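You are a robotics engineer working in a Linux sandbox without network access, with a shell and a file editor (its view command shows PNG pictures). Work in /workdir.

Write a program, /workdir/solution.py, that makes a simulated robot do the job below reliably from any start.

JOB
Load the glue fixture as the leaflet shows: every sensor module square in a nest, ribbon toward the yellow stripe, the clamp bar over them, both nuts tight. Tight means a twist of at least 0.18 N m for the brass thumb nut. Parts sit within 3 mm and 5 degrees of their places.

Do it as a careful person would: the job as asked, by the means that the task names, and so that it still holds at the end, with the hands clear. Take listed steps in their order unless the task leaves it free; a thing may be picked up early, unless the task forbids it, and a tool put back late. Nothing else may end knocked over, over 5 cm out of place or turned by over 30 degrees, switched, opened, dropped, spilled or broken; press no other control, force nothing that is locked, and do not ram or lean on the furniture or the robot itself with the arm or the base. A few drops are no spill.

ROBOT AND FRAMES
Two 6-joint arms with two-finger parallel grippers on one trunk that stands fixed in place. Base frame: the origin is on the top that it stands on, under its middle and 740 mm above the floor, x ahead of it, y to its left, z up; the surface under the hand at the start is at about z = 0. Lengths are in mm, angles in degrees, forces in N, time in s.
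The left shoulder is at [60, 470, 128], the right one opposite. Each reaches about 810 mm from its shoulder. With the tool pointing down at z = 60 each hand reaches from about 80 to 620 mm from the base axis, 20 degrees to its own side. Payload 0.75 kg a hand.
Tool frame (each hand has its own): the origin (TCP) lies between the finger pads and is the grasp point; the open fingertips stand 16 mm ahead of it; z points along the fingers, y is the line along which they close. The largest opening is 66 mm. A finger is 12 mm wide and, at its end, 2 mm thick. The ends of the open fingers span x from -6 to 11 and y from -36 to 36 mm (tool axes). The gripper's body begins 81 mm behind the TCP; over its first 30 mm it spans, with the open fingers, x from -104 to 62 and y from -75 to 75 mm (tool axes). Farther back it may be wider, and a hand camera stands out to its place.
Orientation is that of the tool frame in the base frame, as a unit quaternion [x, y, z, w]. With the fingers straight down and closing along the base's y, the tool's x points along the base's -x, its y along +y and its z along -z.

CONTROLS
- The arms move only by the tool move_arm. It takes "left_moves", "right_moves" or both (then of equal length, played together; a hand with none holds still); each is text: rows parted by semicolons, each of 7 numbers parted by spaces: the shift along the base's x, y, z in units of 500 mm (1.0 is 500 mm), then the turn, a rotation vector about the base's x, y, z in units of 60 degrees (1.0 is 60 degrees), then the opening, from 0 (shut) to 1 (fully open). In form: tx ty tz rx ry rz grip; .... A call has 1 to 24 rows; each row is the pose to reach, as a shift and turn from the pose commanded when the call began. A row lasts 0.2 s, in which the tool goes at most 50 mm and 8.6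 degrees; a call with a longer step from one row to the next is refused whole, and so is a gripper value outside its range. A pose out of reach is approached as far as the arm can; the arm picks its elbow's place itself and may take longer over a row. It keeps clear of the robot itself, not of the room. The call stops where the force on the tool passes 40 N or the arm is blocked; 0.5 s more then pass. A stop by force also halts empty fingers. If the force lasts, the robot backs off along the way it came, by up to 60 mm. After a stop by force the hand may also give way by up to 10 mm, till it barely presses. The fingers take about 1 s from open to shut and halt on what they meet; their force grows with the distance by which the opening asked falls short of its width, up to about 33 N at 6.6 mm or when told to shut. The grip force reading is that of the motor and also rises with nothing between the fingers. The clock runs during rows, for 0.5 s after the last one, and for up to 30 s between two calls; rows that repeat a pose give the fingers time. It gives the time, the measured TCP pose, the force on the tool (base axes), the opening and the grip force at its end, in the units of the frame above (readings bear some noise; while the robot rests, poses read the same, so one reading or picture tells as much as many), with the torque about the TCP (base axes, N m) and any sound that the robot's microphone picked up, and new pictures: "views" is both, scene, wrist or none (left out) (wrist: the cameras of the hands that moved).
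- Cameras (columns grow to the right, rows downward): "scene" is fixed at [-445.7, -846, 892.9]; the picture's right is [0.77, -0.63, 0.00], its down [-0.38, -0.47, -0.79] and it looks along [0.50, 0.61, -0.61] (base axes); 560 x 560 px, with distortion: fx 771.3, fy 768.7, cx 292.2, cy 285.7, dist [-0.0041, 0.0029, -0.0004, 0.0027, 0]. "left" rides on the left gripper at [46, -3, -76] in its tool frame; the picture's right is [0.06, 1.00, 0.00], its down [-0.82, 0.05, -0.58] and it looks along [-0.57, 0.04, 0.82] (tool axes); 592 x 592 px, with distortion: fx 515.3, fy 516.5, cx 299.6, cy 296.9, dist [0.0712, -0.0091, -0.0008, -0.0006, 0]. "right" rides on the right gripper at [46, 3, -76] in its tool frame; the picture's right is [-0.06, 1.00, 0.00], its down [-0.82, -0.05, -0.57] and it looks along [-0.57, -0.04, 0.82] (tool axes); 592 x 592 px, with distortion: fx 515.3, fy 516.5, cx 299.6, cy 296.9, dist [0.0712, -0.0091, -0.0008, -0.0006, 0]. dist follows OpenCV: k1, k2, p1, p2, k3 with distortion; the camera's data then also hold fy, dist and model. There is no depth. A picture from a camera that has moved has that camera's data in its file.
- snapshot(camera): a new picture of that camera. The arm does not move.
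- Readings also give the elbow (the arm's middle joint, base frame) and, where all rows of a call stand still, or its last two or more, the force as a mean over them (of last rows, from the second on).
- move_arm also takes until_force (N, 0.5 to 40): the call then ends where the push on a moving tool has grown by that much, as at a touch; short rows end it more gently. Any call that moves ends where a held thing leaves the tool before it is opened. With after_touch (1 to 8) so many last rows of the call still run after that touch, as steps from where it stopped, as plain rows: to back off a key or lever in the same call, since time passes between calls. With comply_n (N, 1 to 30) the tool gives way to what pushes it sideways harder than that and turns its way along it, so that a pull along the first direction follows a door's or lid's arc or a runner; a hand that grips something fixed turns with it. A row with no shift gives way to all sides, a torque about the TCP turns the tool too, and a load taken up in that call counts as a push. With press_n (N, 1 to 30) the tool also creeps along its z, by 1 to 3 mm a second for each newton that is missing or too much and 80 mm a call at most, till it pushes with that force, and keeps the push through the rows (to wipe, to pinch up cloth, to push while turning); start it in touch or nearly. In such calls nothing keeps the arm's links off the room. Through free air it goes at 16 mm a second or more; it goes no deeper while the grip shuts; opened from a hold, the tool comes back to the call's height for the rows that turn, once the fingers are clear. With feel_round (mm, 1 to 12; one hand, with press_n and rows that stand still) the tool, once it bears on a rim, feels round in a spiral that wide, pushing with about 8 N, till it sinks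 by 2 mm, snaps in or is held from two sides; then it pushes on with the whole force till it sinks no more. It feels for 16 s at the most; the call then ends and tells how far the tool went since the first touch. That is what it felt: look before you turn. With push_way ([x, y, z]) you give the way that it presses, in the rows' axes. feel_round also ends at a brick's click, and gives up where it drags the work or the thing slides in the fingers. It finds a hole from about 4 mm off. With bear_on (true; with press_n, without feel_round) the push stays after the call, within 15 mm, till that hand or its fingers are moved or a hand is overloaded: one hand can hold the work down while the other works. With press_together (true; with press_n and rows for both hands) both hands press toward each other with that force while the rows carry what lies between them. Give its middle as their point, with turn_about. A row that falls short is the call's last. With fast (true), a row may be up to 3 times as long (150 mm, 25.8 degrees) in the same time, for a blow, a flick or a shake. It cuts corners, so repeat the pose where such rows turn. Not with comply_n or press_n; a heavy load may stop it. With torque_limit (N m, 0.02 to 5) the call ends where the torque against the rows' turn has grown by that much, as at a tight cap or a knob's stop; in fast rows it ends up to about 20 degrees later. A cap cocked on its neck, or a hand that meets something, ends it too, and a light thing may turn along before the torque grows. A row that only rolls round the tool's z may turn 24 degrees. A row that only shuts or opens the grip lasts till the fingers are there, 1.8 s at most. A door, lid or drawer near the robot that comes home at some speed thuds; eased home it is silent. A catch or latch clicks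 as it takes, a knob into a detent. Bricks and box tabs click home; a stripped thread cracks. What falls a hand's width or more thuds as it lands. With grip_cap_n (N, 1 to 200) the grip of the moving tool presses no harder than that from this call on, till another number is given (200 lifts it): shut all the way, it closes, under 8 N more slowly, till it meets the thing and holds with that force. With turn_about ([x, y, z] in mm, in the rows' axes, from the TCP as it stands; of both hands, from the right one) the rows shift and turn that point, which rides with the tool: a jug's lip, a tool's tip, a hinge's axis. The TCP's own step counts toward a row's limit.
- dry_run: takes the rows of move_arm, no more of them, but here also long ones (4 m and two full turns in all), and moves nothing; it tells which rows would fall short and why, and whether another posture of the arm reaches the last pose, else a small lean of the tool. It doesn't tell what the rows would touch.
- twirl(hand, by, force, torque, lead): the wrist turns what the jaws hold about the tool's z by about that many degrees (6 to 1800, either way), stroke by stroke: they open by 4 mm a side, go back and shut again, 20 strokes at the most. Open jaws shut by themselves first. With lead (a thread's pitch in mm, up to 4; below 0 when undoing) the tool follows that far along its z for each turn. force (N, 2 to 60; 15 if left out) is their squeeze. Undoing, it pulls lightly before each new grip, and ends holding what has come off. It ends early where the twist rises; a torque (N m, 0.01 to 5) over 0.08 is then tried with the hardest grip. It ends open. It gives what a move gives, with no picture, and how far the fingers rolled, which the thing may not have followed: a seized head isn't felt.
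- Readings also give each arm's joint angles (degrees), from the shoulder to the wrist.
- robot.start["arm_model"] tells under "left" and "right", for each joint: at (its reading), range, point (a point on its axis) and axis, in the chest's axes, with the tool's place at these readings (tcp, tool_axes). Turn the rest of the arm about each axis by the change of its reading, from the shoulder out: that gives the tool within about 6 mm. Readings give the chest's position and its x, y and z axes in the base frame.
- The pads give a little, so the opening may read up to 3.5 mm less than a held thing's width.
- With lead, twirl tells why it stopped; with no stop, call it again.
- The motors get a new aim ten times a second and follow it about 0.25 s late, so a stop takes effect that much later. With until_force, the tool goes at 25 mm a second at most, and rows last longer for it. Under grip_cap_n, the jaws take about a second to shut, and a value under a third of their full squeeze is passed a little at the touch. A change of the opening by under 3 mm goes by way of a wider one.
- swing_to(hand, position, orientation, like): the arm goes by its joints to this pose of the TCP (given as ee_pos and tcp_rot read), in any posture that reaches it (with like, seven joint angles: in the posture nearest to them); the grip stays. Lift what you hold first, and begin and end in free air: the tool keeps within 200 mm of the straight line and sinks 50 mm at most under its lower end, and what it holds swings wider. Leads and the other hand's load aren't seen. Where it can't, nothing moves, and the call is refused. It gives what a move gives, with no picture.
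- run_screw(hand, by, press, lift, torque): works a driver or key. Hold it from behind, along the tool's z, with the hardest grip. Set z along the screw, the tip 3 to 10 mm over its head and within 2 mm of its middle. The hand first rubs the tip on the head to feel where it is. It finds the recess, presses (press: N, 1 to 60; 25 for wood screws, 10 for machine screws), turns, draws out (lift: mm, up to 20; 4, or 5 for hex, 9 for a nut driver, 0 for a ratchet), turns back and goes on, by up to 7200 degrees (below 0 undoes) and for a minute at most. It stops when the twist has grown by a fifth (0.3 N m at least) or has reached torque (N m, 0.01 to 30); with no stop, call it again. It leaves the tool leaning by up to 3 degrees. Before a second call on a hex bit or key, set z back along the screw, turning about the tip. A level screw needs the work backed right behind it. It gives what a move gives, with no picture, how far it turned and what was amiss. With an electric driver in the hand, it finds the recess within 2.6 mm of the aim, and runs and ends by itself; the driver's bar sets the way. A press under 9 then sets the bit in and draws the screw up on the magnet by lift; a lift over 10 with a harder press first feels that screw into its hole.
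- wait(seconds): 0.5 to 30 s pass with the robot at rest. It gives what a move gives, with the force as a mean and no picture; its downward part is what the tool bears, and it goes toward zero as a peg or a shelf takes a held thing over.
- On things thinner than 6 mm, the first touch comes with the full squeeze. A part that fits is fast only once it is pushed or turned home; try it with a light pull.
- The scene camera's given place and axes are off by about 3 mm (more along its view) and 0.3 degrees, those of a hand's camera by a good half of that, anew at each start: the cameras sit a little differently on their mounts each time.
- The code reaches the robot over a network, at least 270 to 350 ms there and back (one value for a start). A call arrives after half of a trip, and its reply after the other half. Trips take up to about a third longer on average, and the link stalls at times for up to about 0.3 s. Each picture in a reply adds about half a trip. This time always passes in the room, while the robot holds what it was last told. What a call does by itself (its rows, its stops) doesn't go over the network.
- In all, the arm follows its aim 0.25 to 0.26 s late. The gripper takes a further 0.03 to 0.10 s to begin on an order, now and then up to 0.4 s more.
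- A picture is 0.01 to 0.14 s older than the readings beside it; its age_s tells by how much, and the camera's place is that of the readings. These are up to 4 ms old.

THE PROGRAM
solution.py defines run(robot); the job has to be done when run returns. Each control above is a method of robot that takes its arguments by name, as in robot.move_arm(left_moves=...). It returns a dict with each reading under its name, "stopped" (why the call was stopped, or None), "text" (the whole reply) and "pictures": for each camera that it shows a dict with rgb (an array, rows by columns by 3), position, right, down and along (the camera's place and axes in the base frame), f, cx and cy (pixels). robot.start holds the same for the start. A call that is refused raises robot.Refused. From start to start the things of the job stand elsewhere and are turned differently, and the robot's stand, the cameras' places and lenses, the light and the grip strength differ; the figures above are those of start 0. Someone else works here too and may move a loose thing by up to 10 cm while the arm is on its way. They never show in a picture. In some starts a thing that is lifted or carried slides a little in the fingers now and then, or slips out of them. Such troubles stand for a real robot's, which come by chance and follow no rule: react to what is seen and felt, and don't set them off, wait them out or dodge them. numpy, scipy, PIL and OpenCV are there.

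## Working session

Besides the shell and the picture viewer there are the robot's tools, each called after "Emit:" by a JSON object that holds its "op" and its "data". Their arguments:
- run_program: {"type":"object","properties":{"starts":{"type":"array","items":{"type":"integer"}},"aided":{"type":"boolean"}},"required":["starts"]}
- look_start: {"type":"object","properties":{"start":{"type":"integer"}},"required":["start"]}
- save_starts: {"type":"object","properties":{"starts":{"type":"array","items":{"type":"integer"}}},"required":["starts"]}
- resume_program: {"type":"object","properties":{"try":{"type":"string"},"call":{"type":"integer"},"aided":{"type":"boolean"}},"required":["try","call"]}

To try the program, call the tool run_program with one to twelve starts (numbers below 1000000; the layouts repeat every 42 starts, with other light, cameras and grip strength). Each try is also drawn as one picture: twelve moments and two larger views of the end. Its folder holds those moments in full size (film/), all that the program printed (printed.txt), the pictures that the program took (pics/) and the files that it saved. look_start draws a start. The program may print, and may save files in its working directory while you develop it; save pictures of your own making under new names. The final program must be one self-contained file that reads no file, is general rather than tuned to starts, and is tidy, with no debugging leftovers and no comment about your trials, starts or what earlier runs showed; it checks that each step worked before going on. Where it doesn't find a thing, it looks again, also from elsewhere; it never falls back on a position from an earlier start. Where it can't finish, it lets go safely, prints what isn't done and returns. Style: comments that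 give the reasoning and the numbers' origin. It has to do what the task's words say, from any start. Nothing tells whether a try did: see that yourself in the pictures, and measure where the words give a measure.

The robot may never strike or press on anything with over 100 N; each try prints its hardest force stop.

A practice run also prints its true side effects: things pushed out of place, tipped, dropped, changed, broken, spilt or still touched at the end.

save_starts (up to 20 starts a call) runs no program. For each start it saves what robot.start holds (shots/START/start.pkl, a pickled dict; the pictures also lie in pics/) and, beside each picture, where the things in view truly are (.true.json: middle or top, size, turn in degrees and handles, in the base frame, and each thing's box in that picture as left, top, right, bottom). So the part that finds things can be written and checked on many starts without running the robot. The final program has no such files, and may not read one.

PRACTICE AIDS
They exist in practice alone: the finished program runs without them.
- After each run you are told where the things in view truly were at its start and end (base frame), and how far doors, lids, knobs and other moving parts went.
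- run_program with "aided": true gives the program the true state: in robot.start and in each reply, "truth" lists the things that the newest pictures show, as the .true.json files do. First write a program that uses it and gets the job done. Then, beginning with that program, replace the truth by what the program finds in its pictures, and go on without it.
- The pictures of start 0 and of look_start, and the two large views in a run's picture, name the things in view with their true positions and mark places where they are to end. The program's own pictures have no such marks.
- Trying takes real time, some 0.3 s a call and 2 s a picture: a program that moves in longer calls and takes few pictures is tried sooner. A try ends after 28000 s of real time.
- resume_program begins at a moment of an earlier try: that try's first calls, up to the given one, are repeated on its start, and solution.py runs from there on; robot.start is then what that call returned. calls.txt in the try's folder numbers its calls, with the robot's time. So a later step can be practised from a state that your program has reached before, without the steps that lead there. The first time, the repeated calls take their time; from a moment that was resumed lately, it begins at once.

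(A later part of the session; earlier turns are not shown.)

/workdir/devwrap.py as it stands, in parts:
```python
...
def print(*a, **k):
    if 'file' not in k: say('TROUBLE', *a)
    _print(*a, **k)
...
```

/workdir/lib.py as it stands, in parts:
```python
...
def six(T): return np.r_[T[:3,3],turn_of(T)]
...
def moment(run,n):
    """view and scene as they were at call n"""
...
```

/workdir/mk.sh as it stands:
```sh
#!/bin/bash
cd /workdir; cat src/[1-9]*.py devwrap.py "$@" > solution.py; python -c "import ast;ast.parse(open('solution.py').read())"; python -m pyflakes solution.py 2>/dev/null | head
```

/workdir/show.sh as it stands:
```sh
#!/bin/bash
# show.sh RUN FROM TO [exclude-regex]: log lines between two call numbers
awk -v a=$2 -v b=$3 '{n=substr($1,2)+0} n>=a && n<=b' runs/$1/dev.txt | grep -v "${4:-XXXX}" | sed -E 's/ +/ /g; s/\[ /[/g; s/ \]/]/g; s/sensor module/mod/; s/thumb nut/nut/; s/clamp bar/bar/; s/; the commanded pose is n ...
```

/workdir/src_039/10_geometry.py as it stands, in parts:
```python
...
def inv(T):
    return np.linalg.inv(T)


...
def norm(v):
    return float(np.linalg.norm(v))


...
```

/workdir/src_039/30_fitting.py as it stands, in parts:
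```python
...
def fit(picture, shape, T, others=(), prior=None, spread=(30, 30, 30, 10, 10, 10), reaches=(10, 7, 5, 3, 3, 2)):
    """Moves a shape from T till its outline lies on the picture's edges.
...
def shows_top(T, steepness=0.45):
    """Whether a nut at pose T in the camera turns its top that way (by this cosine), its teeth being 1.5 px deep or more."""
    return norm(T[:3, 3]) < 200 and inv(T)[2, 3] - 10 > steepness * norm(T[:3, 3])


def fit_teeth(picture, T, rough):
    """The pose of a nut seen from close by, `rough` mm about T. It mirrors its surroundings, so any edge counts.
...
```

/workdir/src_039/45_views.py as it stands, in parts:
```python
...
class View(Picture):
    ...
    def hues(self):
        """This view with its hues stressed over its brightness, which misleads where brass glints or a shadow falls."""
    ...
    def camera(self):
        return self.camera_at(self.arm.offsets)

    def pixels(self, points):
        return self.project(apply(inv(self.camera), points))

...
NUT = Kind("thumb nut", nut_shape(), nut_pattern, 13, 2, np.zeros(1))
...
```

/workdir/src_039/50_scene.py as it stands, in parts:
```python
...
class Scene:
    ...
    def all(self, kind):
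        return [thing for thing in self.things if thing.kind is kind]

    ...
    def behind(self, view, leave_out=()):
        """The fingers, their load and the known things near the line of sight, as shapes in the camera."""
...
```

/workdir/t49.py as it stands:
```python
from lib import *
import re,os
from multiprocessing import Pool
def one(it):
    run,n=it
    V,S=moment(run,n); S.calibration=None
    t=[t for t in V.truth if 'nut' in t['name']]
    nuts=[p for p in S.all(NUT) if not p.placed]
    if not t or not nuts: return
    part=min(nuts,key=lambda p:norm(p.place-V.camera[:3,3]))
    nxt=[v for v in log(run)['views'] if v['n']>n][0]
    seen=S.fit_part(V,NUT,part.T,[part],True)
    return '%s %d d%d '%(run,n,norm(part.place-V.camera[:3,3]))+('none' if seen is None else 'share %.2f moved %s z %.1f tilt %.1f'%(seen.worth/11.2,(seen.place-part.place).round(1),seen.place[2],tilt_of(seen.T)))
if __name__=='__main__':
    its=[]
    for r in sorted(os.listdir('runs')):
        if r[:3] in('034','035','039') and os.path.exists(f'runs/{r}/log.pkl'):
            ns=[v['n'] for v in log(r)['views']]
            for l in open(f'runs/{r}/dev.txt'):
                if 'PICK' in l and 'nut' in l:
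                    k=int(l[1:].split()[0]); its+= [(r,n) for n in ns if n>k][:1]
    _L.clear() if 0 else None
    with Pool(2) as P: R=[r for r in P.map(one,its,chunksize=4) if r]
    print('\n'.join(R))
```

```bash
cd /workdir && cat src/60_planning.py src/25_models.py
```

```text
# ---------------------------------------------------------------- planning
CARRY = 66.0  # the fingertips' height on the way: what they hold clears the studs (44) and an askew module (47)
NEAR_BASE = 225.0  # nearer to its shoulder than this, the robot refuses some of a hand's poses


def carry_height(kind):
    """The bar is carried higher, since one end dips by up to 60 mm when it swings in the fingers."""
    return CARRY + 50 if kind is BAR else CARRY


def tips_of(T):
    return apply(T, (TIP_X, 0, TIP_Z))


def raised(T, height=CARRY):
    return moved(T, z=max(height - tips_of(T)[2], 0))


def backed(T, height=CARRY):
    """As raised, but along the fingers, so that the camera keeps in view what they point at."""
    return T @ pose((0, 0, min(tips_of(T)[2] - height, 0) / max(-T[2, 2], 0.5)))


class Grasp:
    """A way to grip a part across `width`: T is the tool's pose in the part's frame. Leaning lengthens the reach.

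    The tips are `height` over the part's underside: a module's must end above its nest's rim (4.3 mm), a nut's must
    reach below its disc (5 mm), and the thin bar is taken as deep as the table allows, or it swings in the pads.
    A nut sits near the wrist's axis, to be spun; the others between the tips' middles.
    A part that has fallen over is gripped from its side or from below, the tips a little past its body's middle.
    """

    def __init__(self, kind, turn, lean, width, cost=0, along=0, higher=0):
        self.lean, self.width = lean, width
        self.cost = cost + abs(lean) / 6 + 40 * (abs(lean) > 80)  # such a grip cannot set it on its feet
        height = {MODULE: 6.2, BAR: 2.5, NUT: 2.8}[kind] + higher + 0.06 * abs(lean)
        tips = pose((-0.7 if kind is NUT else -TIP_X, 0, -TIP_Z))
        if abs(lean) > 40:
            height, tips = {MODULE: 5.6, NUT: 10}[kind], pose((-TIP_X, 0, (4 if abs(lean) < 110 else 2) - TIP_Z))
        self.T = flat(0, along, height, turn) @ pose(turn=(0, lean, 0)) @ DOWN @ tips


LEANS = [0] + [s * lean for lean in (12, 24, 36, 48, 60, 75, 90, 105, 120, 138) for s in (1, -1)]
GRASPS = {
    MODULE: [Grasp(MODULE, turn, lean, width, cost) for lean in LEANS[:5]
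             for turn, width, cost in ((0, 20.3, 0), (180, 20.3, 0), (90, 32.5, 2), (-90, 32.5, 2))],
    BAR: [Grasp(BAR, turn, lean, 45.8) for lean in LEANS[:5] for turn in (90, -90)],
    NUT: [Grasp(NUT, turn, lean, NUT_WIDTH) for lean in LEANS[:3] for turn in range(0, 360, 30)],
}
# These only serve to get a part out of a tight spot or to right it: askew, leaning far, higher up or off its middle.
ROUGH_GRASPS = {
    MODULE: [Grasp(MODULE, turn + skew, lean, width, abs(skew) / 5) for lean in LEANS for skew in (0, 15, -15, 30, -30)
             for turn, width in ((0, 20.3), (180, 20.3), (90, 32.5), (-90, 32.5))],
    BAR: [Grasp(BAR, turn, lean, 45.8, abs(along) / 5, along, 1)
          for lean in LEANS[:7] for turn in (90, -90) for along in (0, 25, -25, 50, -50, 80, -80)],
    NUT: [Grasp(NUT, turn, lean, NUT_WIDTH, higher=4) for lean in LEANS for turn in range(0, 360, 30)],
}


def body_balls(kind):
    """Points that fill a part's bounding box, as balls."""
    lines = [np.linspace(a, b, int((b - a) / 9) + 2) for a, b in zip(kind.low, kind.high)]
    return np.stack(np.meshgrid(*lines, 0), -1).reshape(-1, 4)


def carried(T, balls):
    return np.c_[apply(T, balls[:, :3]), balls[:, 3]]


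class Planner:
    """Chooses hands, grips and ways that the arms can reach and that keep clear of everything known."""

    def __init__(self, scene):
        self.scene = scene
        self.failures = []  # arms and tool poses with which a step has failed

    def gaps(self, arm, q, balls, leave_out=()):
        """The distances from the forearm and from balls that ride with the tool to each thing."""
        forearm = np.array([(x, 0, 0, 36) for x in (150, 200, 250)])
        balls = np.vstack([carried(forward(arm.side, q), balls), carried(elbow_frame(arm.side, q), forearm)])
        return self.scene.gaps(balls, leave_out)

    def strain(self, arm, poses, balls, leave_out=(), table=0.0):
        """What it costs to work in these tool poses: more with little room, a stretched elbow or a wrist near its end."""
        if tilt_of(poses[0] @ DOWN) > 50 or (carried(poses[0], balls) @ (0, 0, 1, -1.15)).min() < table - 0.7:
            return np.inf
        postures = [reach(arm.side, T) for T in poses]
        if any(q is None for q in postures):
            return np.inf
        gaps = np.min([self.gaps(arm, q, balls, leave_out) for q in postures], axis=0)
        stretch = max(ramp(q[2], 62, 34) * 5 + ramp(abs(q[5]), 150, 169) * 3 for q in postures)
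        return np.inf if gaps.min() < 0.3 else stretch + (12 / (gaps + 2) - 12 / 32).sum()

    def access(self, arm, part, T, grasp):
        """The (strain, opening) for gripping a part, or letting it go, where it lies at pose T."""
        tool = T @ grasp.T
        if part.kind is NUT and self.scene.on_stud(T):
            # A leaning hand cannot spin it, and the camera has to look along the fixture to find the stud.
            if grasp.lean or tool[:2, 0] @ unit((T - self.scene.fixture.T)[:2, 3]) < 0.7:
                return np.inf, 0
        cost = grasp.cost / 2 + sum(4 for hand, U in self.failures if hand is arm and rows_between(U, tool) < 1)
        table = min(Thing(part.kind, T).corners[:, 2].min(), 0)  # a part that seems to lie lower shows the arm's error
        poses, best = [tool, raised(tool, carry_height(part.kind)), backed(tool)], (np.inf, 0)
        for room, extra in ((18, 0), (8, 3)):
            if best[0] > cost + extra + 2:
                strain = self.strain(arm, poses, hand_balls(grasp.width + room), [part], table)
                best = min(best, (strain + cost + extra, grasp.width + room))
        refused = np.isfinite(best[0]) and norm(outward_of(arm.side, tool)) < NEAR_BASE and not arm.allowed(tool)
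        return (np.inf, 0) if refused else best

    def options(self, part, T):
        """The strain of each arm with each grasp."""
        return np.array([[self.access(arm, part, T, grasp)[0] for grasp in GRASPS[part.kind]] for arm in self.scene.arms])

    def rough_grip(self, part, T):
        """The best (cost, arm, grasp) for merely lifting a part from pose T."""
        return min(((self.access(arm, part, T, grasp)[0], arm, grasp)
                    for arm in self.scene.arms for grasp in ROUGH_GRASPS[part.kind]), key=lambda way: way[0])

    def direct(self, part, starts, ends):
        """The best (cost, arm, grasp) from the options at the start and at the end."""
        grasps = GRASPS[part.kind]
        if part.kind is NUT:  # it is round, so the hand may arrive turned any way
            leans = np.array([grasp.lean for grasp in grasps])
            ends = np.transpose([ends[:, leans == lean].min(1) for lean in leans])
        hand, k = np.unravel_index((starts + ends).argmin(), starts.shape)
        return (starts + ends)[hand, k], self.scene.arms[hand], grasps[k]

    def free_spots(self, part, places, yaws=(0, 180, 30, 210, -30, 150, 60, 240, -60, 120, 90, -90)):
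        """Poses on the table at these places where the part would lie well clear of all else, with their costs."""
        spots = [flat(x, y, 0, yaw_of(self.scene.fixture.T) + yaw) for x, y in places for yaw in yaws
                 if norm((x, abs(y)) - SHOULDER[:2]) > NEAR_BASE + 15]
        balls = body_balls(part.kind)
        gaps = [self.scene.gaps(carried(T, balls[balls[:, 2] == 0]), [part]).min() for T in spots]
        return [((30 - gap) / 5, T) for gap, T in zip(gaps, spots) if gap > 12]

    def transfer(self, part, goal):
        """The next move toward a goal as (cost, arm, grasp, spot): straight there, or to a spot where it is taken anew."""
        starts, ends = self.options(part, part.T), self.options(part, goal)
        best = (*self.direct(part, starts, ends), None)
        relay = 8  # the cost of setting down and picking up once more
        if best[0] > relay + 4 and np.isfinite(starts).any() and np.isfinite(ends).any():
            # Both hands reach a band along the middle of the bench.
            places = [(x, y) for x in range(90, 400, 30) for y in range(-90, 91, 30)]
            spots = self.free_spots(part, places, [0]) if part.kind is NUT else self.free_spots(part, places)
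            spots.sort(key=lambda spot: spot[0] + np.hypot(spot[1][0, 3] - 60, abs(spot[1][1, 3]) + 470) / 20)
            for k, (cost, T) in enumerate(spots):
                if k > 12 and np.isfinite(best[0]) or k > 80:
                    break
                between = self.options(part, T)
                first, second = self.direct(part, starts, between), self.direct(part, between, ends)
                total = relay + cost + first[0] + second[0]
                if total < best[0]:
                    best = (total, *first[1:], T)
        return best

    def resting_place(self, arm):
        """The pose on the table in which the load is best left with this grip, or None.

        A part that sits far askew in the fingers may be beyond righting in one go. Let go 30 degrees off upright it falls
        on its feet; otherwise it is laid on its side, to be taken anew. The fingertips may reach the table 4 mm before it.
        """
        load, here, balls = arm.load, arm.tool[:2, 3], hand_balls(arm.width + 12)
        axis = unit(-load.T[1, :3] * (1, 1, 0) * np.sign(load.T[0, 2]))  # between the pads; turning about it rights the tool
        spots = self.free_spots(load, [(x, y) for x in range(90, 500, 40) for y in range(-400, 401, 40)])
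        spots = sorted(((cost + norm(T[:2, 3] - here) / 40, T) for cost, T in spots), key=lambda spot: spot[0])
        best = (np.inf, None)
        for tip in (0, 20, 30, 90, 102):
            for cost, spot in spots:
                total = cost + tip / 4
                if total < best[0]:
                    T = load.kind.lying(spot, tip * axis)
                    tool = T @ inv(load.T)
                    total += self.strain(arm, [tool, raised(tool, carry_height(load.kind))], balls, table=-4)
                    total += ramp(tilt_of(tool @ DOWN), 30, 50) * 8
                    if tip > 45 and total < best[0]:  # the next grip has to be a better one
                        total += np.clip(self.rough_grip(load, load.kind.lying(spot, 90 * axis))[0] - 12, 0, 20)
                    best = min(best, (total, T), key=lambda b: b[0])
        return best[1]

    def route(self, arm, T):
        """Joint angles from where the arm is to a tool pose, drawing the hand in and up as far as things require."""
        start, goal = arm.joints, reach(arm.side, T, 0)
        if goal is None:
            raise Trouble(f"the {arm.name} arm does not reach {T[:3, 3].round()}")
        balls = hand_balls(arm.width)[::-1]
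        if arm.load:
            balls = np.vstack([balls, carried(arm.load.T, body_balls(arm.load.kind))])
        needed = np.minimum(np.minimum(self.gaps(arm, start, balls), self.gaps(arm, goal, balls)) - 2, 10)

        def drawn(q, radius, rise):
            U = forward(arm.side, q)
            out = outward_of(arm.side, U)
            return reach(arm.side, moved(U, *(unit(out) * (np.clip(norm(out), *radius) - norm(out)) + (0, 0, rise))), 0)

        def sweep(a, b):
            """The joints move evenly, but the height is held to its straight course."""
            heights = forward(arm.side, a)[2, 3], forward(arm.side, b)[2, 3]
            path = subdivided([a, b], 4.0)
            poses = [forward(arm.side, q) for q in path]
            return [reach(arm.side, moved(U, z=np.interp(k + 1, (0, len(path)), heights) - U[2, 3]), 0)
                    for k, U in enumerate(poses)]

        for rise in (0, 40, 100, 200):
            for radius in ((NEAR_BASE, 999), (NEAR_BASE, 450), (270, 380), (300, 300), (0, 999)):
                corners = [start, drawn(start, radius, rise), drawn(goal, radius, rise), goal]
                if any(q is None for q in corners):
                    continue
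                path = [q for a, b in zip(corners, corners[1:]) for q in sweep(a, b)]
                if all(q is not None and (self.gaps(arm, q, balls) > needed).all() for q in path):
                    return path
        raise Trouble(f"the {arm.name} arm finds no clear way to {T[:3, 3].round()}")

    def stroke(self, arm):
        """The least and the greatest twist of the wrist through which the gripper's body can spin where it is."""
        def room(twist):
            return self.gaps(arm, np.r_[arm.joints[:5], -arm.side * twist], balls[balls[:, 3] > 0]).min()

        balls = hand_balls(FULL_OPENING)
        needed = min(12, room(arm.twist) - 5)
        blocked = [twist for twist in range(-180, 181, 10) if abs(twist) > 170 or room(twist) < needed]
        return max(t for t in blocked if t < arm.twist) + 20, min(t for t in blocked if t > arm.twist) - 20

    def viewpoint(self, arm, point, distance, roll):
        """The best (cost, tool pose) that shows a point steeply and clear of the fingers, the wrist near this roll."""
        sight = arm.mount[:3, :3] @ unit(np.array([0, -0.2, 1]))
        balls, best = hand_balls(FULL_OPENING), (np.inf, None)
        for lean in (-22, -5, 10):
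            for heading in range(0, 360, 30):
                T = flat(0, 0, 0, heading) @ pose(turn=(0, -lean, 0)) @ DOWN
                T[:3, 3] = point - T[:3, :3] @ (arm.mount[:3, 3] + distance * sight)
                cost = self.strain(arm, [T], balls) + abs(lean + 22) / 10
                if np.isfinite(cost):
                    best = min(best, (cost + abs(reach(arm.side, T)[5] - roll) / 25, T), key=lambda b: b[0])
        return best


# The dimensions below were measured from camera pictures of the parts, to about 0.2 mm.
# Fixture frame: origin under the plate's middle, x toward the yellow stripe, y along the row of nests.
NEST_YS, NEST_FLOOR, RIM_TOP = (75, 25, -25, -75), 16.0, 20.3
STUD_YS, COLLAR_TOP, STUD_TOP = (118, -118), 28.0, 44.0
BAR_THICK, NUT_WIDTH = 8.0, 25.5


def fixture_shape():
    pieces = [("steel side", box(-47.4, 47.4, -137.3, 137.3, 0, 11.3)),
              ("steel", box(-47.4, 47.4, -137.3, 137.3, 11.3, 12.1)),
              ("mat", box(-24.85, 24.85, -99.85, 99.85, 12.1, NEST_FLOOR)),
              ("stripe", box(29.1, 44.9, -99.85, 99.85, 12.1, 12.3))]
    # A rim's section (outward, up): a low wall with a flared lead-in.
    section = [(0, NEST_FLOOR), (0, 18.7), (1.9, RIM_TOP), (2.87, 19.45), (2, NEST_FLOOR)]
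    for y in NEST_YS:
        for s in (-1, 1):
            pieces.append(("rim", [(s * (17.8 + o), y + e * 14.4, z) for o, z in section for e in (-1, 1)]))
            pieces.append(("rim", [(e * 20.5, y + s * (11.8 + o), z) for o, z in section for e in (-1, 1)]))
    for y in STUD_YS:
        pieces += [("steel side", lathe(0, y, [(7.9, 12.1), (7.9, COLLAR_TOP - 0.6)])),
                   ("steel", lathe(0, y, [(7.9, COLLAR_TOP - 0.6), (7.3, COLLAR_TOP)])),
                   ("steel", lathe(0, y, [(3, COLLAR_TOP), (3, STUD_TOP - 0.7), (2.3, STUD_TOP)], 12))]
    return Shape(pieces)


def module_shape():
    """Origin under the middle, x toward the ribbon: a seated module has the fixture's axes."""
    def ring(a, b, z):
        return [(i * x, j * y, z) for x, y in ((a, b - 0.6), (a - 0.6, b)) for i in (-1, 1) for j in (-1, 1)]
    return Shape([("board", box(-16.9, 16.9, -10.9, 10.9, 0, 2.9)),
                  ("housing", ring(16.25, 10.15, 2.9) + ring(16.25, 10.15, 10.8) + ring(15.75, 9.65, 11.3)),
                  ("board", box(-15.2, -5.6, -9, -0.75, 11.3, 11.6)),
                  ("housing", lathe(3.5, 0, [(8.1, 11.3), (8.1, 16.4)])),
                  ("lens", lathe(3.5, 0, [(7.3, 16.4), (5, 17.5)])),
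                  ("lens", lathe(3.5, 0, [(5, 17.5), (5, 25.6)])),
                  ("chip", box(12.35, 15.9, -1, 6.8, 11.3, 12.3)),
                  ("plug", box(13.35, 14.9, 0.4, 5.5, 12.3, 13.5)),
                  ("ribbon", [(x + t, y, z) for x, z in ((13, 13.5), (10, 27)) for t in (0, 0.5) for y in (1, 4.6)])])


def bar_shape():
    """Origin under the middle, x toward the yellow edge: the fitted bar has the fixture's axes."""
    ys = [-129.8] + [y + s * 9.8 for y in NEST_YS[::-1] for s in (-1, 1)] + [129.8]
    pieces = [("stripe", box(18.2, 22.9, -100, 100, BAR_THICK, BAR_THICK + 0.1))]
    for material, z0, z1 in (("bar side", 0, BAR_THICK - 0.3), ("bar", BAR_THICK - 0.3, BAR_THICK)):
        pieces += [(material, box(-22.9, -5.9, -129.8, 129.8, z0, z1)),
                   (material, box(17.1, 22.9, -129.8, 129.8, z0, z1))]
        pieces += [(material, box(-5.9, 17.1, a, b, z0, z1)) for a, b in zip(ys[::2], ys[1::2])]
    pieces += [("bar side", lathe(0, y, [(3.6, BAR_THICK), (3.6, BAR_THICK + 0.05)], 12)) for y in STUD_YS]
    return Shape(pieces)


def nut_shape():
    """Origin under the boss that the knurled disc stands on."""
    return Shape([("brass", lathe(0, 0, [(7, 0), (7, 5)], 12)),
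                  ("brass", lathe(0, 0, [(12, 5), (12.75, 5.7), (12.75, 14.3), (12, 15)], 24))])


def leaflet_shape():
    """An A3 card that leans back by 27 degrees; origin under the middle of its lower edge, x toward its back."""
    return Shape([("paper", [(x, y, z) for x, z in ((0, 0), (135, 265), (193, 0)) for y in (-210, 210)])])


def stand_shape():
    """The robot's own trunk (foot, block and backward leaning pole) and the bases of its arms, in the base frame."""
    pieces = [lathe(0, 0, [(48, 0), (48, 45)], 12), lathe(0, 0, [(34, 45), (34, 105)], 12),
              lathe(0, 0, [(24, 105)], 12) + lathe(-135, 0, [(24, 500)], 12)]
    for y in (470, -470):
        pieces += [lathe(60, y, [(105, 0), (105, 18)], 12), lathe(60, y, [(72, 18), (56, 80), (56, 150)], 12)]
    return Shape([("finger", points) for points in pieces])


TIP_Z, TIP_X = 15.7, 3.5  # the middle of the fingertips' edge, in the tool's frame


def finger_shape(opening):
    section = [(8.5, 0, TIP_Z), (-1.5, 0, TIP_Z), (8.5, 1.6, TIP_Z), (-1.5, 1.6, TIP_Z),
               (-24.8, 6.3, -50), (22, 6.3, -50), (23, 25, -50), (-24.8, 25, -50)]
    return Shape([("finger", [(x, s * (opening / 2 + y), z) for x, y, z in section]) for s in (-1, 1)])


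@functools.lru_cache(64)
def hand_balls(opening):
    """The hand as balls (x, y, z, radius) in the tool's frame: points on the fingers, closest near their tips."""
    balls = [(TIP_X - 5 * t + a * (5 + 18.5 * t), s * (opening / 2 + y), TIP_Z - 65.7 * t, 0)
             for t in np.linspace(0, 1, 11) ** 1.7 for y in (6.3 * t, 1.6 + 23.4 * t)
             for a in np.linspace(-1, 1, 5) for s in (-1, 1)]
    for s in (-1, 1):  # the fingers' carriages and their rail
        balls += [(0, s * (opening / 2 + 20), -76, 26), (0, s * 24, -105, 36), (0, s * 20, -145, 34)]
    # The housing that stands out on one side, the camera on the other, and the wrist.
    return np.array(balls + [(-80, 0, -110, 32), (-50, 0, -115, 28), (46, 0, -88, 18), (0, 0, -200, 42)])
```

```bash
cd /workdir && cat > t50.py <<'E'
from lib import *
ims=[]
for spec in sys.argv[1:]:
    run,n=spec.split(':'); n=int(n)
    V,S=moment(run,n); S.calibration=None
    nuts=[p for p in S.all(NUT) if not p.placed]
    part=min(nuts,key=lambda p:norm(p.place-V.camera[:3,3]))
    U=inv(V.camera)@part.T
    print(run,n,'d',norm(U[:3,3]),'shows',shows_top(U))
    for r in (7.5,12):
        t0=time.time(); f=fit_teeth(V,U,r); print(' teeth',r,round(f.share,2),six(V.camera@f.T)-six(part.T),time.time()-t0)
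    f=fit(V.hues(),NUT.shape,U,S.behind(V,[part]),spread=(20,20,5,2,2,.01),reaches=(20,12,8,5,3,2)); print(' outline',round(f.share,2),f.count,six(V.camera@f.T)-six(part.T))
    g=fit_teeth(V,f.T,3.5); print(' then teeth',round(g.share,2),six(V.camera@g.T)-six(part.T))
    x,y=V.pixels(part.place)
    ims.append(cv2.resize(cv2.getRectSubPix(V.rgb[...,::-1].copy(),(200,200),(x,y)),None,fx=2,fy=2))
cv2.imwrite('m.png',np.hstack(ims))
E
python t50.py 039_start34:264 039_start38:236 039_start39:269; cat src/45_views.py
```

```text
039_start34 264 d 173.2746046007506 shows True
 teeth 7.5 0.04 [ 9.86  4.1   4.   -0.16 -1.55 -0.01] 0.6598551273345947
 teeth 12 0.07 [ 12.35   9.84 -12.22   9.25  -8.74   0.72] 1.551560401916504
 outline 0.0 0 [ 0.  0.  0.  0.  0. -0.]
 then teeth 0.06 [ 2.9   2.49 -1.34  1.37  0.05  0.01]
039_start38 236 d 162.24936204221913 shows True
 teeth 7.5 0.05 [-6.54  1.54 -4.89 -0.97 -0.46  0.  ] 0.537024974822998
 teeth 12 0.06 [-8.37  1.27 -1.61 -0.65 -0.23  0.  ] 1.4120421409606934
 outline 0.0 0 [-0.  0.  0.  0.  0. -0.]
 then teeth 0.03 [-2.81 -0.64 -2.79  0.66  0.84 -0.01]
039_start39 269 d 160.3172627589165 shows True
 teeth 7.5 0.06 [-5.45 -0.13 -8.92  3.06  0.44 -0.01] 0.5976645946502686
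 teeth 12 0.07 [ -9.85  11.23 -17.01   7.83   3.55  -0.31] 1.4799177646636963
 outline 0.0 0 [ 0.  0.  0.  0. -0.  0.]
 then teeth 0.07 [-3.07  0.41 -2.28  3.25  0.12 -0.01]


# ---------------------------------------------------------------- finding things by their colours
LIGHT, DARK, YELLOW, BLUE, GREEN, DEEP_GREEN = range(6)


def ramp(x, zero, one):
    return np.clip((x - zero) / (one - zero), 0, 1)


class View(Picture):
    """A hand camera's picture. Its place follows the arm's offsets, also those found after it was taken."""

    def __init__(self, arm, data):
        super().__init__(data)
        self.arm, self.read = arm, arm.read
        self.fingers = (finger_shape(arm.width), inv(arm.mount))
        # The green bench top gives the white balance. Its excess of green is the same in warm and in cold light.
        r, g, b = np.moveaxis(np.log(self.image + 4), 2, 0)
        bench = (np.abs(2 * g - r - b - 0.39) < 0.13) & (np.abs(r - b) < 0.45) & (g > np.log(60))
        if bench.mean() > 0.08:
            arm.bench = np.median(self.image[bench], axis=0)
        r, g, b = np.moveaxis(np.log(self.image * (COLOURS["table"] / arm.bench) + 4), 2, 0)
        level = np.exp((r + g + b) / 3) / np.mean(COLOURS["table"])
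        yellow, blue = ramp(r - b, 0.15, 0.35) * ramp(level, 0.35, 0.5), ramp(b - r, 0.3, 0.45)
        dark = ramp(level, 0.85, 0.65) * np.maximum(ramp(g - r, 0.2, 0.12), ramp(level, 0.55, 0.4))
        green = ramp(g - r, 0.1, 0.18) * (1 - blue) * (1 - dark)
        light = ramp(level, 0.75, 0.95) * (1 - np.maximum(np.maximum(yellow, blue), green))
        kinds = light, dark * (1 - yellow) * (1 - blue), yellow, blue, green, ramp(g - np.maximum(r, b), 0.25, 0.4)
        self.kinds = [(255 * kind).astype(np.uint8) for kind in kinds]
        grid = np.stack(np.meshgrid(np.arange(2, self.width, 4), np.arange(2, self.height, 4)), -1)
        covered = np.isfinite(cast([self.fingers], self.rays(grid))[0]).reshape(grid.shape[:2])
        covered = cv2.dilate(covered.astype(np.uint8), np.ones((3, 3)))
        self.clear = 1 - cv2.resize(covered, (self.width, self.height)).astype(np.float32)

    def hues(self):
        """This view with its hues stressed over its brightness, which misleads where brass glints or a shadow falls."""
        def stressed(colours):
            logs = np.log(colours + 6)
            return 2 * logs - 1.55 * logs.mean(-1, keepdims=True) + 2.5

        view = copy.copy(self)
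        view.image = np.exp(stressed(self.image * (COLOURS["table"] / self.arm.bench))).astype(np.float32)
        view.palette = stressed(np.exp(self.palette))
        return view

    def camera_at(self, offsets):
        return forward(self.arm.side, self.read + offsets) @ self.arm.mount

    @property
    def camera(self):
        return self.camera_at(self.arm.offsets)

    def pixels(self, points):
        return self.project(apply(inv(self.camera), points))

    def on_table(self, pixels):
        """The x and y at which the rays of these pixels meet the table."""
        eye, rays = self.camera[:3, 3], self.rays(pixels) @ self.camera[:3, :3].T
        return eye[:2] - eye[2] * rays[:, :2] / np.minimum(rays[:, 2:], -1e-3)

    def from_above(self, corner, size, cell, z):
        """The kinds of colour and the visible part of a level patch at height z, as maps indexed [x, y]."""
        x, y = np.meshgrid(*(corner[k] + cell * np.arange(size[k]) for k in (0, 1)), indexing="ij")
        pixels = self.pixels(np.dstack([x, y, np.full_like(x, z)]))
        seen = self.sample(pixels, self.clear) * self.inside(pixels).astype(np.float32)
        return np.dstack([self.sample(pixels, kind) * seen / 255 for kind in self.kinds]), seen


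def rect(x, y, half_x, half_y, middle_x=0):
    return (np.abs(x - middle_x) < half_x) & (np.abs(y) < half_y)


# A pattern lists regions of a thing's top view as (kind of colour, whether it should be there, region).
def fixture_pattern(x, y):
    return [(LIGHT, True, rect(x, y, 46, 136) & ~rect(x, y, 38, 101, 12)), (DARK, True, rect(x, y, 24, 99)),
            (YELLOW, True, rect(x, y, 8, 99, 37)), (LIGHT, False, rect(x, y, 62, 152) & ~rect(x, y, 51, 141))]


def module_pattern(x, y):
    lens = np.hypot(x, y) < 8
    return [(LIGHT, True, rect(x, y, 16, 10) & ~lens), (DARK, True, lens),
            (LIGHT, False, rect(x, y, 24, 18) & ~rect(x, y, 18, 12))]


def flank_pattern(x, y):
    """A module that lies on its side shows its housing as a light strip."""
    return [(LIGHT, True, rect(x, y, 14, 3)), (LIGHT, False, rect(x, y, 26, 16) & ~rect(x, y, 19, 8))]


def underside_pattern(x, y):
    """A module that lies on its head shows its circuit board."""
    return [(DEEP_GREEN, True, rect(x, y, 13, 6)), (DEEP_GREEN, False, rect(x, y, 26, 19) & ~rect(x, y, 20, 13))]


def bar_pattern(x, y):
    return [(DARK, True, rect(x, y, 22, 129) & ~rect(x, y, 16, 100, 9)), (YELLOW, True, rect(x, y, 3, 100, 20.3)),
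            (DARK, False, rect(x, y, 36, 143) & ~rect(x, y, 27, 134))]


def nut_pattern(x, y):
    r = np.hypot(x, y)
    return [(YELLOW, True, (r > 4) & (r < 12)), (YELLOW, False, (r > 17) & (r < 22))]


def tray_pattern(x, y):
    return [(BLUE, True, rect(x, y, 43, 98)), (BLUE, False, rect(x, y, 58, 113) & ~rect(x, y, 47, 102))]


def leaflet_pattern(x, y):
    """Only the foot of the card, since its upper part lies elsewhere in each view."""
    return [(LIGHT, True, rect(x, y, 15, 205, 17)), (GREEN, True, rect(x, y, 15, 205, -17)),
            (GREEN, True, rect(x, y, 12, 240, 10) & (np.abs(y) > 214))]


class Kind:
    """A kind of thing: its shape and its pattern, which lies at height `top` and is sought on a grid of `cell` mm."""

    def __init__(self, name, shape, pattern=None, top=0, cell=5, yaws=()):
        self.name, self.shape, self.top, self.cell, self.yaws = name, shape, top, cell, yaws
        self.radius = np.hypot(*shape.corners[:, :2].T).max()
        self.low, self.high = shape.corners.min(0), shape.corners.max(0)
        line = cell * np.arange(-(self.radius + 20) // cell + 1, (self.radius + 20) // cell + 1)
        x, y = np.meshgrid(line, line, indexing="ij")
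        self.masks = [[(kind, there, (mask / mask.sum()).astype(np.float32))
                       for kind, there, mask in pattern(x * c + y * s, y * c - x * s)]
                      for c, s in zip(np.cos(np.radians(yaws)), np.sin(np.radians(yaws)))]

    def lying(self, T, tip):
        """The pose of such a thing at the place of T, but tipped by this turn, with its lowest corner at that height."""
        corners = apply(pose(turn=tip), self.shape.corners)
        return T @ pose(np.r_[-(corners.min(0) + corners.max(0))[:2] / 2, -corners[:, 2].min()], tip)

    def spot(self, views, most, least=0.1):
        """The poses on the table in which the pattern matches best, the best first."""
        corners = np.vstack([view.on_table([(u, v) for u in (0, view.width) for v in (0, view.height)]) for view in views])
        low, high = np.clip((corners.min(0) - self.radius / 2, corners.max(0) + self.radius / 2), *BENCH)
        size = ((high - low) // self.cell).astype(int) + 1
        kinds, seen = map(sum, zip(*(view.from_above(low, size, self.cell, self.top) for view in views)))
        kinds, seen = kinds / np.maximum(seen, 1e-3)[..., None], np.minimum(seen, 1)
        best, yaw = np.zeros((2, *seen.shape))
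        for angle, regions in zip(self.yaws, self.masks):
            # What no view shows counts as a poor match, but not as a contradiction.
            score = np.prod([0.3 + cv2.filter2D(((kinds[..., kind] if there else 1 - kinds[..., kind]) - 0.3) * seen,
                                                -1, mask, borderType=cv2.BORDER_CONSTANT)
                             for kind, there, mask in regions], axis=0)
            best, yaw = np.maximum(score, best), np.where(score > best, angle, yaw)
        found = []
        while len(found) < most and best.max() > least:
            i, j = np.unravel_index(best.argmax(), best.shape)
            found.append(flat(*(low + self.cell * np.array([i, j])), 0, yaw[i, j]))
            cv2.circle(best, (int(j), int(i)), int(max(20, self.radius / 2) / self.cell), 0, -1)
        return found


BENCH = np.array([[-150.0, -750.0], [650.0, 750.0]])  # all that a hand can reach
FIXTURE = Kind("fixture", fixture_shape(), fixture_pattern, 14, 5, np.arange(0, 360, 5))
MODULE = Kind("sensor module", module_shape(), module_pattern, 12, 2, np.arange(0, 180, 15))
FALLEN = [Kind("fallen module", MODULE.shape, pattern, 16, 2, MODULE.yaws) for pattern in (underside_pattern, flank_pattern)]
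BAR = Kind("clamp bar", bar_shape(), bar_pattern, 8, 3, np.arange(0, 360, 3))
NUT = Kind("thumb nut", nut_shape(), nut_pattern, 13, 2, np.zeros(1))
TRAY = Kind("tray", Shape([("tray", box(-45, 45, -100, 100, 0, 8))]), tray_pattern, 8, 3, np.arange(0, 180, 3))
LEAFLET = Kind("leaflet", leaflet_shape(), leaflet_pattern, 0, 4, np.arange(-90, 90, 2))
STAND = Kind("robot's stand", stand_shape())

# How much each kind of colour (light, dark, yellow, blue, green, deep green) speaks for a module's or nut's material.
EVIDENCE = np.zeros((len(COLOURS) + 1, 6), np.float32)
EVIDENCE[[MATERIAL[name] for name in ("housing", "lens", "board", "plug", "brass")]] = [
    (1, -0.3, -1, -1, -1, 0), (-0.7, 0.7, 0, -1, -1, 0), (-0.7, 0.2, 0, -1, 0.2, 0.5), (0, 0, 0, 4, 0, 0),
    (-0.7, -0.3, 1, -1, -1, 0)]


def match(view, kind, T, tips, slide=12, half=34):
    """Draws a part near T as this view would show it, tipped and turned every way, and slides each drawing to match.

    Returns (evidence, share of the evidence possible, pose), the best first.
    """
    middle, z = T[:2, 3], T[2, 3] + kind.top
    kinds, _ = view.from_above(middle - half - slide, [2 * (half + slide) + 1] * 2, 1, z)
    x, y = np.meshgrid(*(m + np.arange(-half, half + 1) for m in middle), indexing="ij")
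    eye = inv(view.camera)
    rays = unit(apply(eye, np.c_[x.ravel(), y.ravel(), np.full(x.size, z)]))
    found = []
    for U in (kind.lying(level(T) @ flat(0, 0, 0, yaw), tip) for tip in tips for yaw in range(0, 360, 10)):
        piece = kind.shape.cast(eye @ U, rays)[1].reshape(x.shape)
        drawn = EVIDENCE[np.where(piece < 0, -1, kind.shape.material[piece])]
        score = sum(cv2.matchTemplate(kinds[..., k].copy(), drawn[..., k].copy(), cv2.TM_CCORR) for k in range(6))
        shift = np.array(np.unravel_index(score.argmax(), score.shape)) - slide
        found.append((score.max(), score.max() / max(drawn.max(2).sum(), 1), moved(U, *shift)))
    return sorted(found, key=lambda entry: -entry[0])
```

View /workdir/m.png

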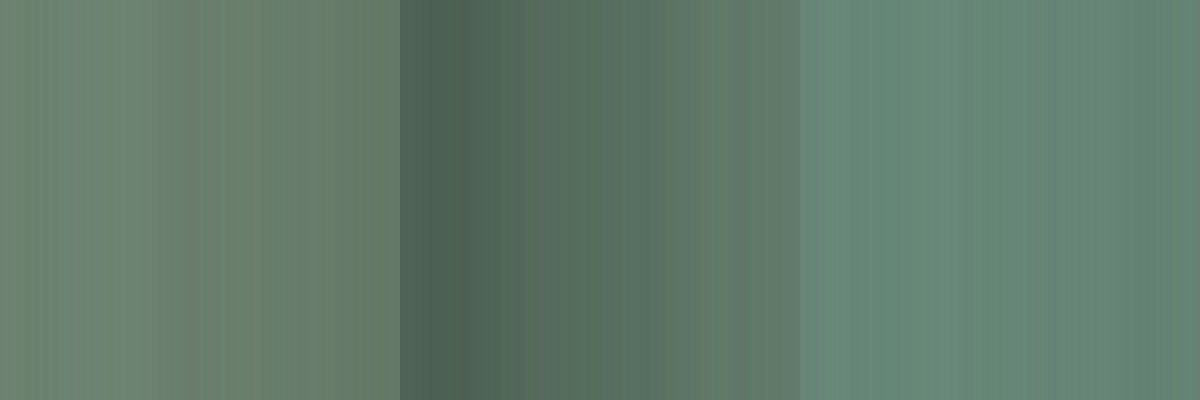

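```bash
cd /workdir && for r in 039_start34:255:275 039_start38:228:245 039_start39:260:280; do IFS=: read a b c <<< "$r"; echo $a; ./show.sh $a $b $c | cut -c1-170 | head -14; done
```

```text
039_start34
[255 503s] pushed [-0.5 0.1 -2. -0. 0.2 -0.2]
[256 504s] bar 0.70/462 moved [-0. 0. -0. 0.2 0.2 -0.] at [0.5 -0.4 27.8 0.1 0.3 -0.] true [1. 0. 28.] yaw 0 tilt 0
[256 504s] fixture 0.93/249 [-0. -0.3 0.2 -0. 0. -0.]
[256 504s] off_slot [0.6 -0.1] rel [0.6 -0.2 -0.4 0.1 0.3 -0.] tips [-0. -0.4 1.5]
[258 507s] opening 58 -> 57.6
[260 510s] fixture 0.84/321 [0.1 0.2 0. -0. 0.1 0.]
[260 510s] bar 0.66/426 moved [0.5 -0.1 -0.6 0.2 -0.3 -0.] at [0.5 -0.1 27.4 0.2 -0.3 -0.] true [1. 0. 28.] yaw 0 tilt 0
[260 510s] SEATED True bar
[261 512s] PICK right nut [412. -18.2 -4.9 -0.1 0.2 -0.] lean 0 width 25.5
[264 521s] nut 0.88/69 moved [-3.9 -2.1 3.6 0. -0.3 0.] at [152.6 26.5 -1.3 -0.1 -0.1 -0.5] true [153. 26. 0.5] yaw -11 tilt 0
[264 521s] nut 0.88/69 moved [0.1 0. 0.1 -0. -0.2 0.] at [152.7 26.6 -1.2 -0.1 -0.4 -0.5] true [153. 26. 0.5] yaw -11 tilt 0
[266 524s] nut 1.14/126 moved [-0.2 0.5 1.1 1.3 -0.2 0.] at [152.5 27. -0.1 1.3 -0.2 -0.5] true [153. 26. 0.5] yaw -11 tilt 0
[266 524s] nut 1.14/127 moved [0. -0.1 -0.1 -0.1 -0. -0.] at [152.5 27. -0.1 1.2 -0.2 -0.5] true [153. 26. 0.5] yaw -11 tilt 0
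[267 527s] slow [0.3 1.8 1.4 0.3 0.1 0.1]
039_start38
[228 502s] fixture 0.66/92 [-2.1 -4.1 -0.2 0.6 0.4 0.]
[228 502s] fixture 0.68/94 [-6.8 -4.1 -0.4 0.6 0.3 0.]
[228 502s] nut 0.68/52 moved [-1.1 -5.4 -5.1 0.1 -0.2 0.] at [-139. -180. -8.3 0. -0.2 0.6] true [-141. -176. 0.5] yaw -164 tilt 0
[228 502s] nut 0.63/48 moved [0.4 -0.1 -1.1 -0. -0.1 -0.] at [-138.6 -180.1 -9.4 0. -0.3 0.6] true [-141. -176. 0.5] yaw -164 tilt 0
[228 502s] nut 0.68/52 moved [2.8 -0.7 -6.6 0.2 -0.2 0.] at [-139.7 -179.7 -6.6 0.2 -0.2 0.6] true [-141. -176. 0.5] yaw -164 tilt 0
[228 502s] nut 0.89/68 moved [-1. 0.1 1.7 -0.3 0.2 0.] at [-140.7 -179.6 -4.9 -0. -0. 0.6] true [-141. -176. 0.5] yaw -164 tilt 0
[228 502s] TROUBLE Trying anew: the nut is not where it was
[228 502s] SEARCH [array([122.4, -125.1, -3.2])]
[228 502s] REVIEW
[231 512s] fixture 0.99/400 [0.2 -0.4 0.1 -0.1 -0.1 0.]
[231 512s] bar 0.60/333 moved [-1.8 -0.2 2.3 0.8 -2.1 0.3] at [-1.8 -0.2 30.3 0.8 -2.1 0.3] true [-1. -1. 28.] yaw 0 tilt 0
[231 512s] SEATED None bar
[233 516s] fixture 0.99/342 [-0.2 0.1 -0.3 0.1 0.3 0.]
[233 516s] bar 0.69/301 moved [-1.5 -0.9 0.5 0.2 -1. 0.1] at [-1.5 -0.9 28.5 0.2 -1. 0.1] true [-1. -1. 28.] yaw 0 tilt 0
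039_start39
[260 525s] bar 0.54/316 moved [0. -0.3 0.3 -2.6 -0.2 -0.] at [-0.7 -0.4 29.6 1. 0.5 0.1] true [-1. -1. 30.] yaw 0 tilt 1
[260 525s] fixture 0.74/209 [-0.1 0.1 0.1 0.1 0.4 -0.]
[260 525s] fixture 1.00/202 [-5.2 -0.6 0.1 0.1 -0.9 -0.]
[260 525s] off_slot [1. 3.5] rel [-0.6 -0.4 1.5 1. 0.5 0.1] tips [0. 0.3 7.2]
[261 528s] pushed [-0.7 1.1 -3.1 0.1 0.2 0.2]
[262 529s] bar 0.70/404 moved [-0.2 0.2 0. -0.9 3.1 -0.] at [-0.9 -0.2 27.4 -0.1 3.6 0.1] true [-1. -1. 28.] yaw 0 tilt 0
[262 529s] fixture 1.00/297 [0. 0. -0.2 -0. 0.3 0.]
[262 529s] off_slot [1.1 -0.3] rel [-0.9 -0.2 -0.4 -0.1 3.6 0.1] tips [-0.1 0. 7.2]
[264 532s] opening 57 -> 57.0
[266 535s] fixture 1.00/376 [0.2 -0.3 0.3 0. -0.6 -0.]
[266 535s] bar 0.70/444 moved [-0.7 -0.1 -0.7 0. 2.3 0.1] at [-0.7 -0.1 27.3 0. 2.3 0.1] true [-1. -1. 28.] yaw 0 tilt 0
[266 535s] SEATED True bar
[267 537s] PICK right nut [123.2 -150.1 -3. -0.1 0.1 -0.] lean 0 width 25.5
[269 542s] fixture 0.84/228 [-0.8 -1.3 -0.9 -0.3 -0.5 -0.2]
```

```bash
cd /workdir && sed -i 's/part=min(nuts,key=lambda p:norm(p.place-V.camera\[:3,3\]))/part=min(nuts,key=lambda p:norm(p.place-tips_of(V.arm.tool)))/' t49.py && time python t49.py | awk '{print $1,$2,$3,$4,$5,$0 ~ /none/ ? "NONE":""}' | sort -k5 -n | head -12
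```

```text
039_start39 387 d163 share 0.82 
035_start27 441 d165 share 0.83 
034_start7 571 d167 share 0.85 
035_start31 260 d165 share 0.85 
039_start24 814 d168 share 0.85 
039_start35 288 d171 share 0.85 
035_start26 248 d163 share 0.87 
039_start38 375 d167 share 0.87 
039_start41 484 d151 share 0.89 
039_start39 269 d165 share 0.90 
034_start12 221 d167 share 0.91 
039_start38 236 d168 share 0.91 
real	0m33.141s
user	0m56.117s
sys	0m4.326s
```

```bash
cd /workdir && ./mk.sh
```

```text
(no output)
```

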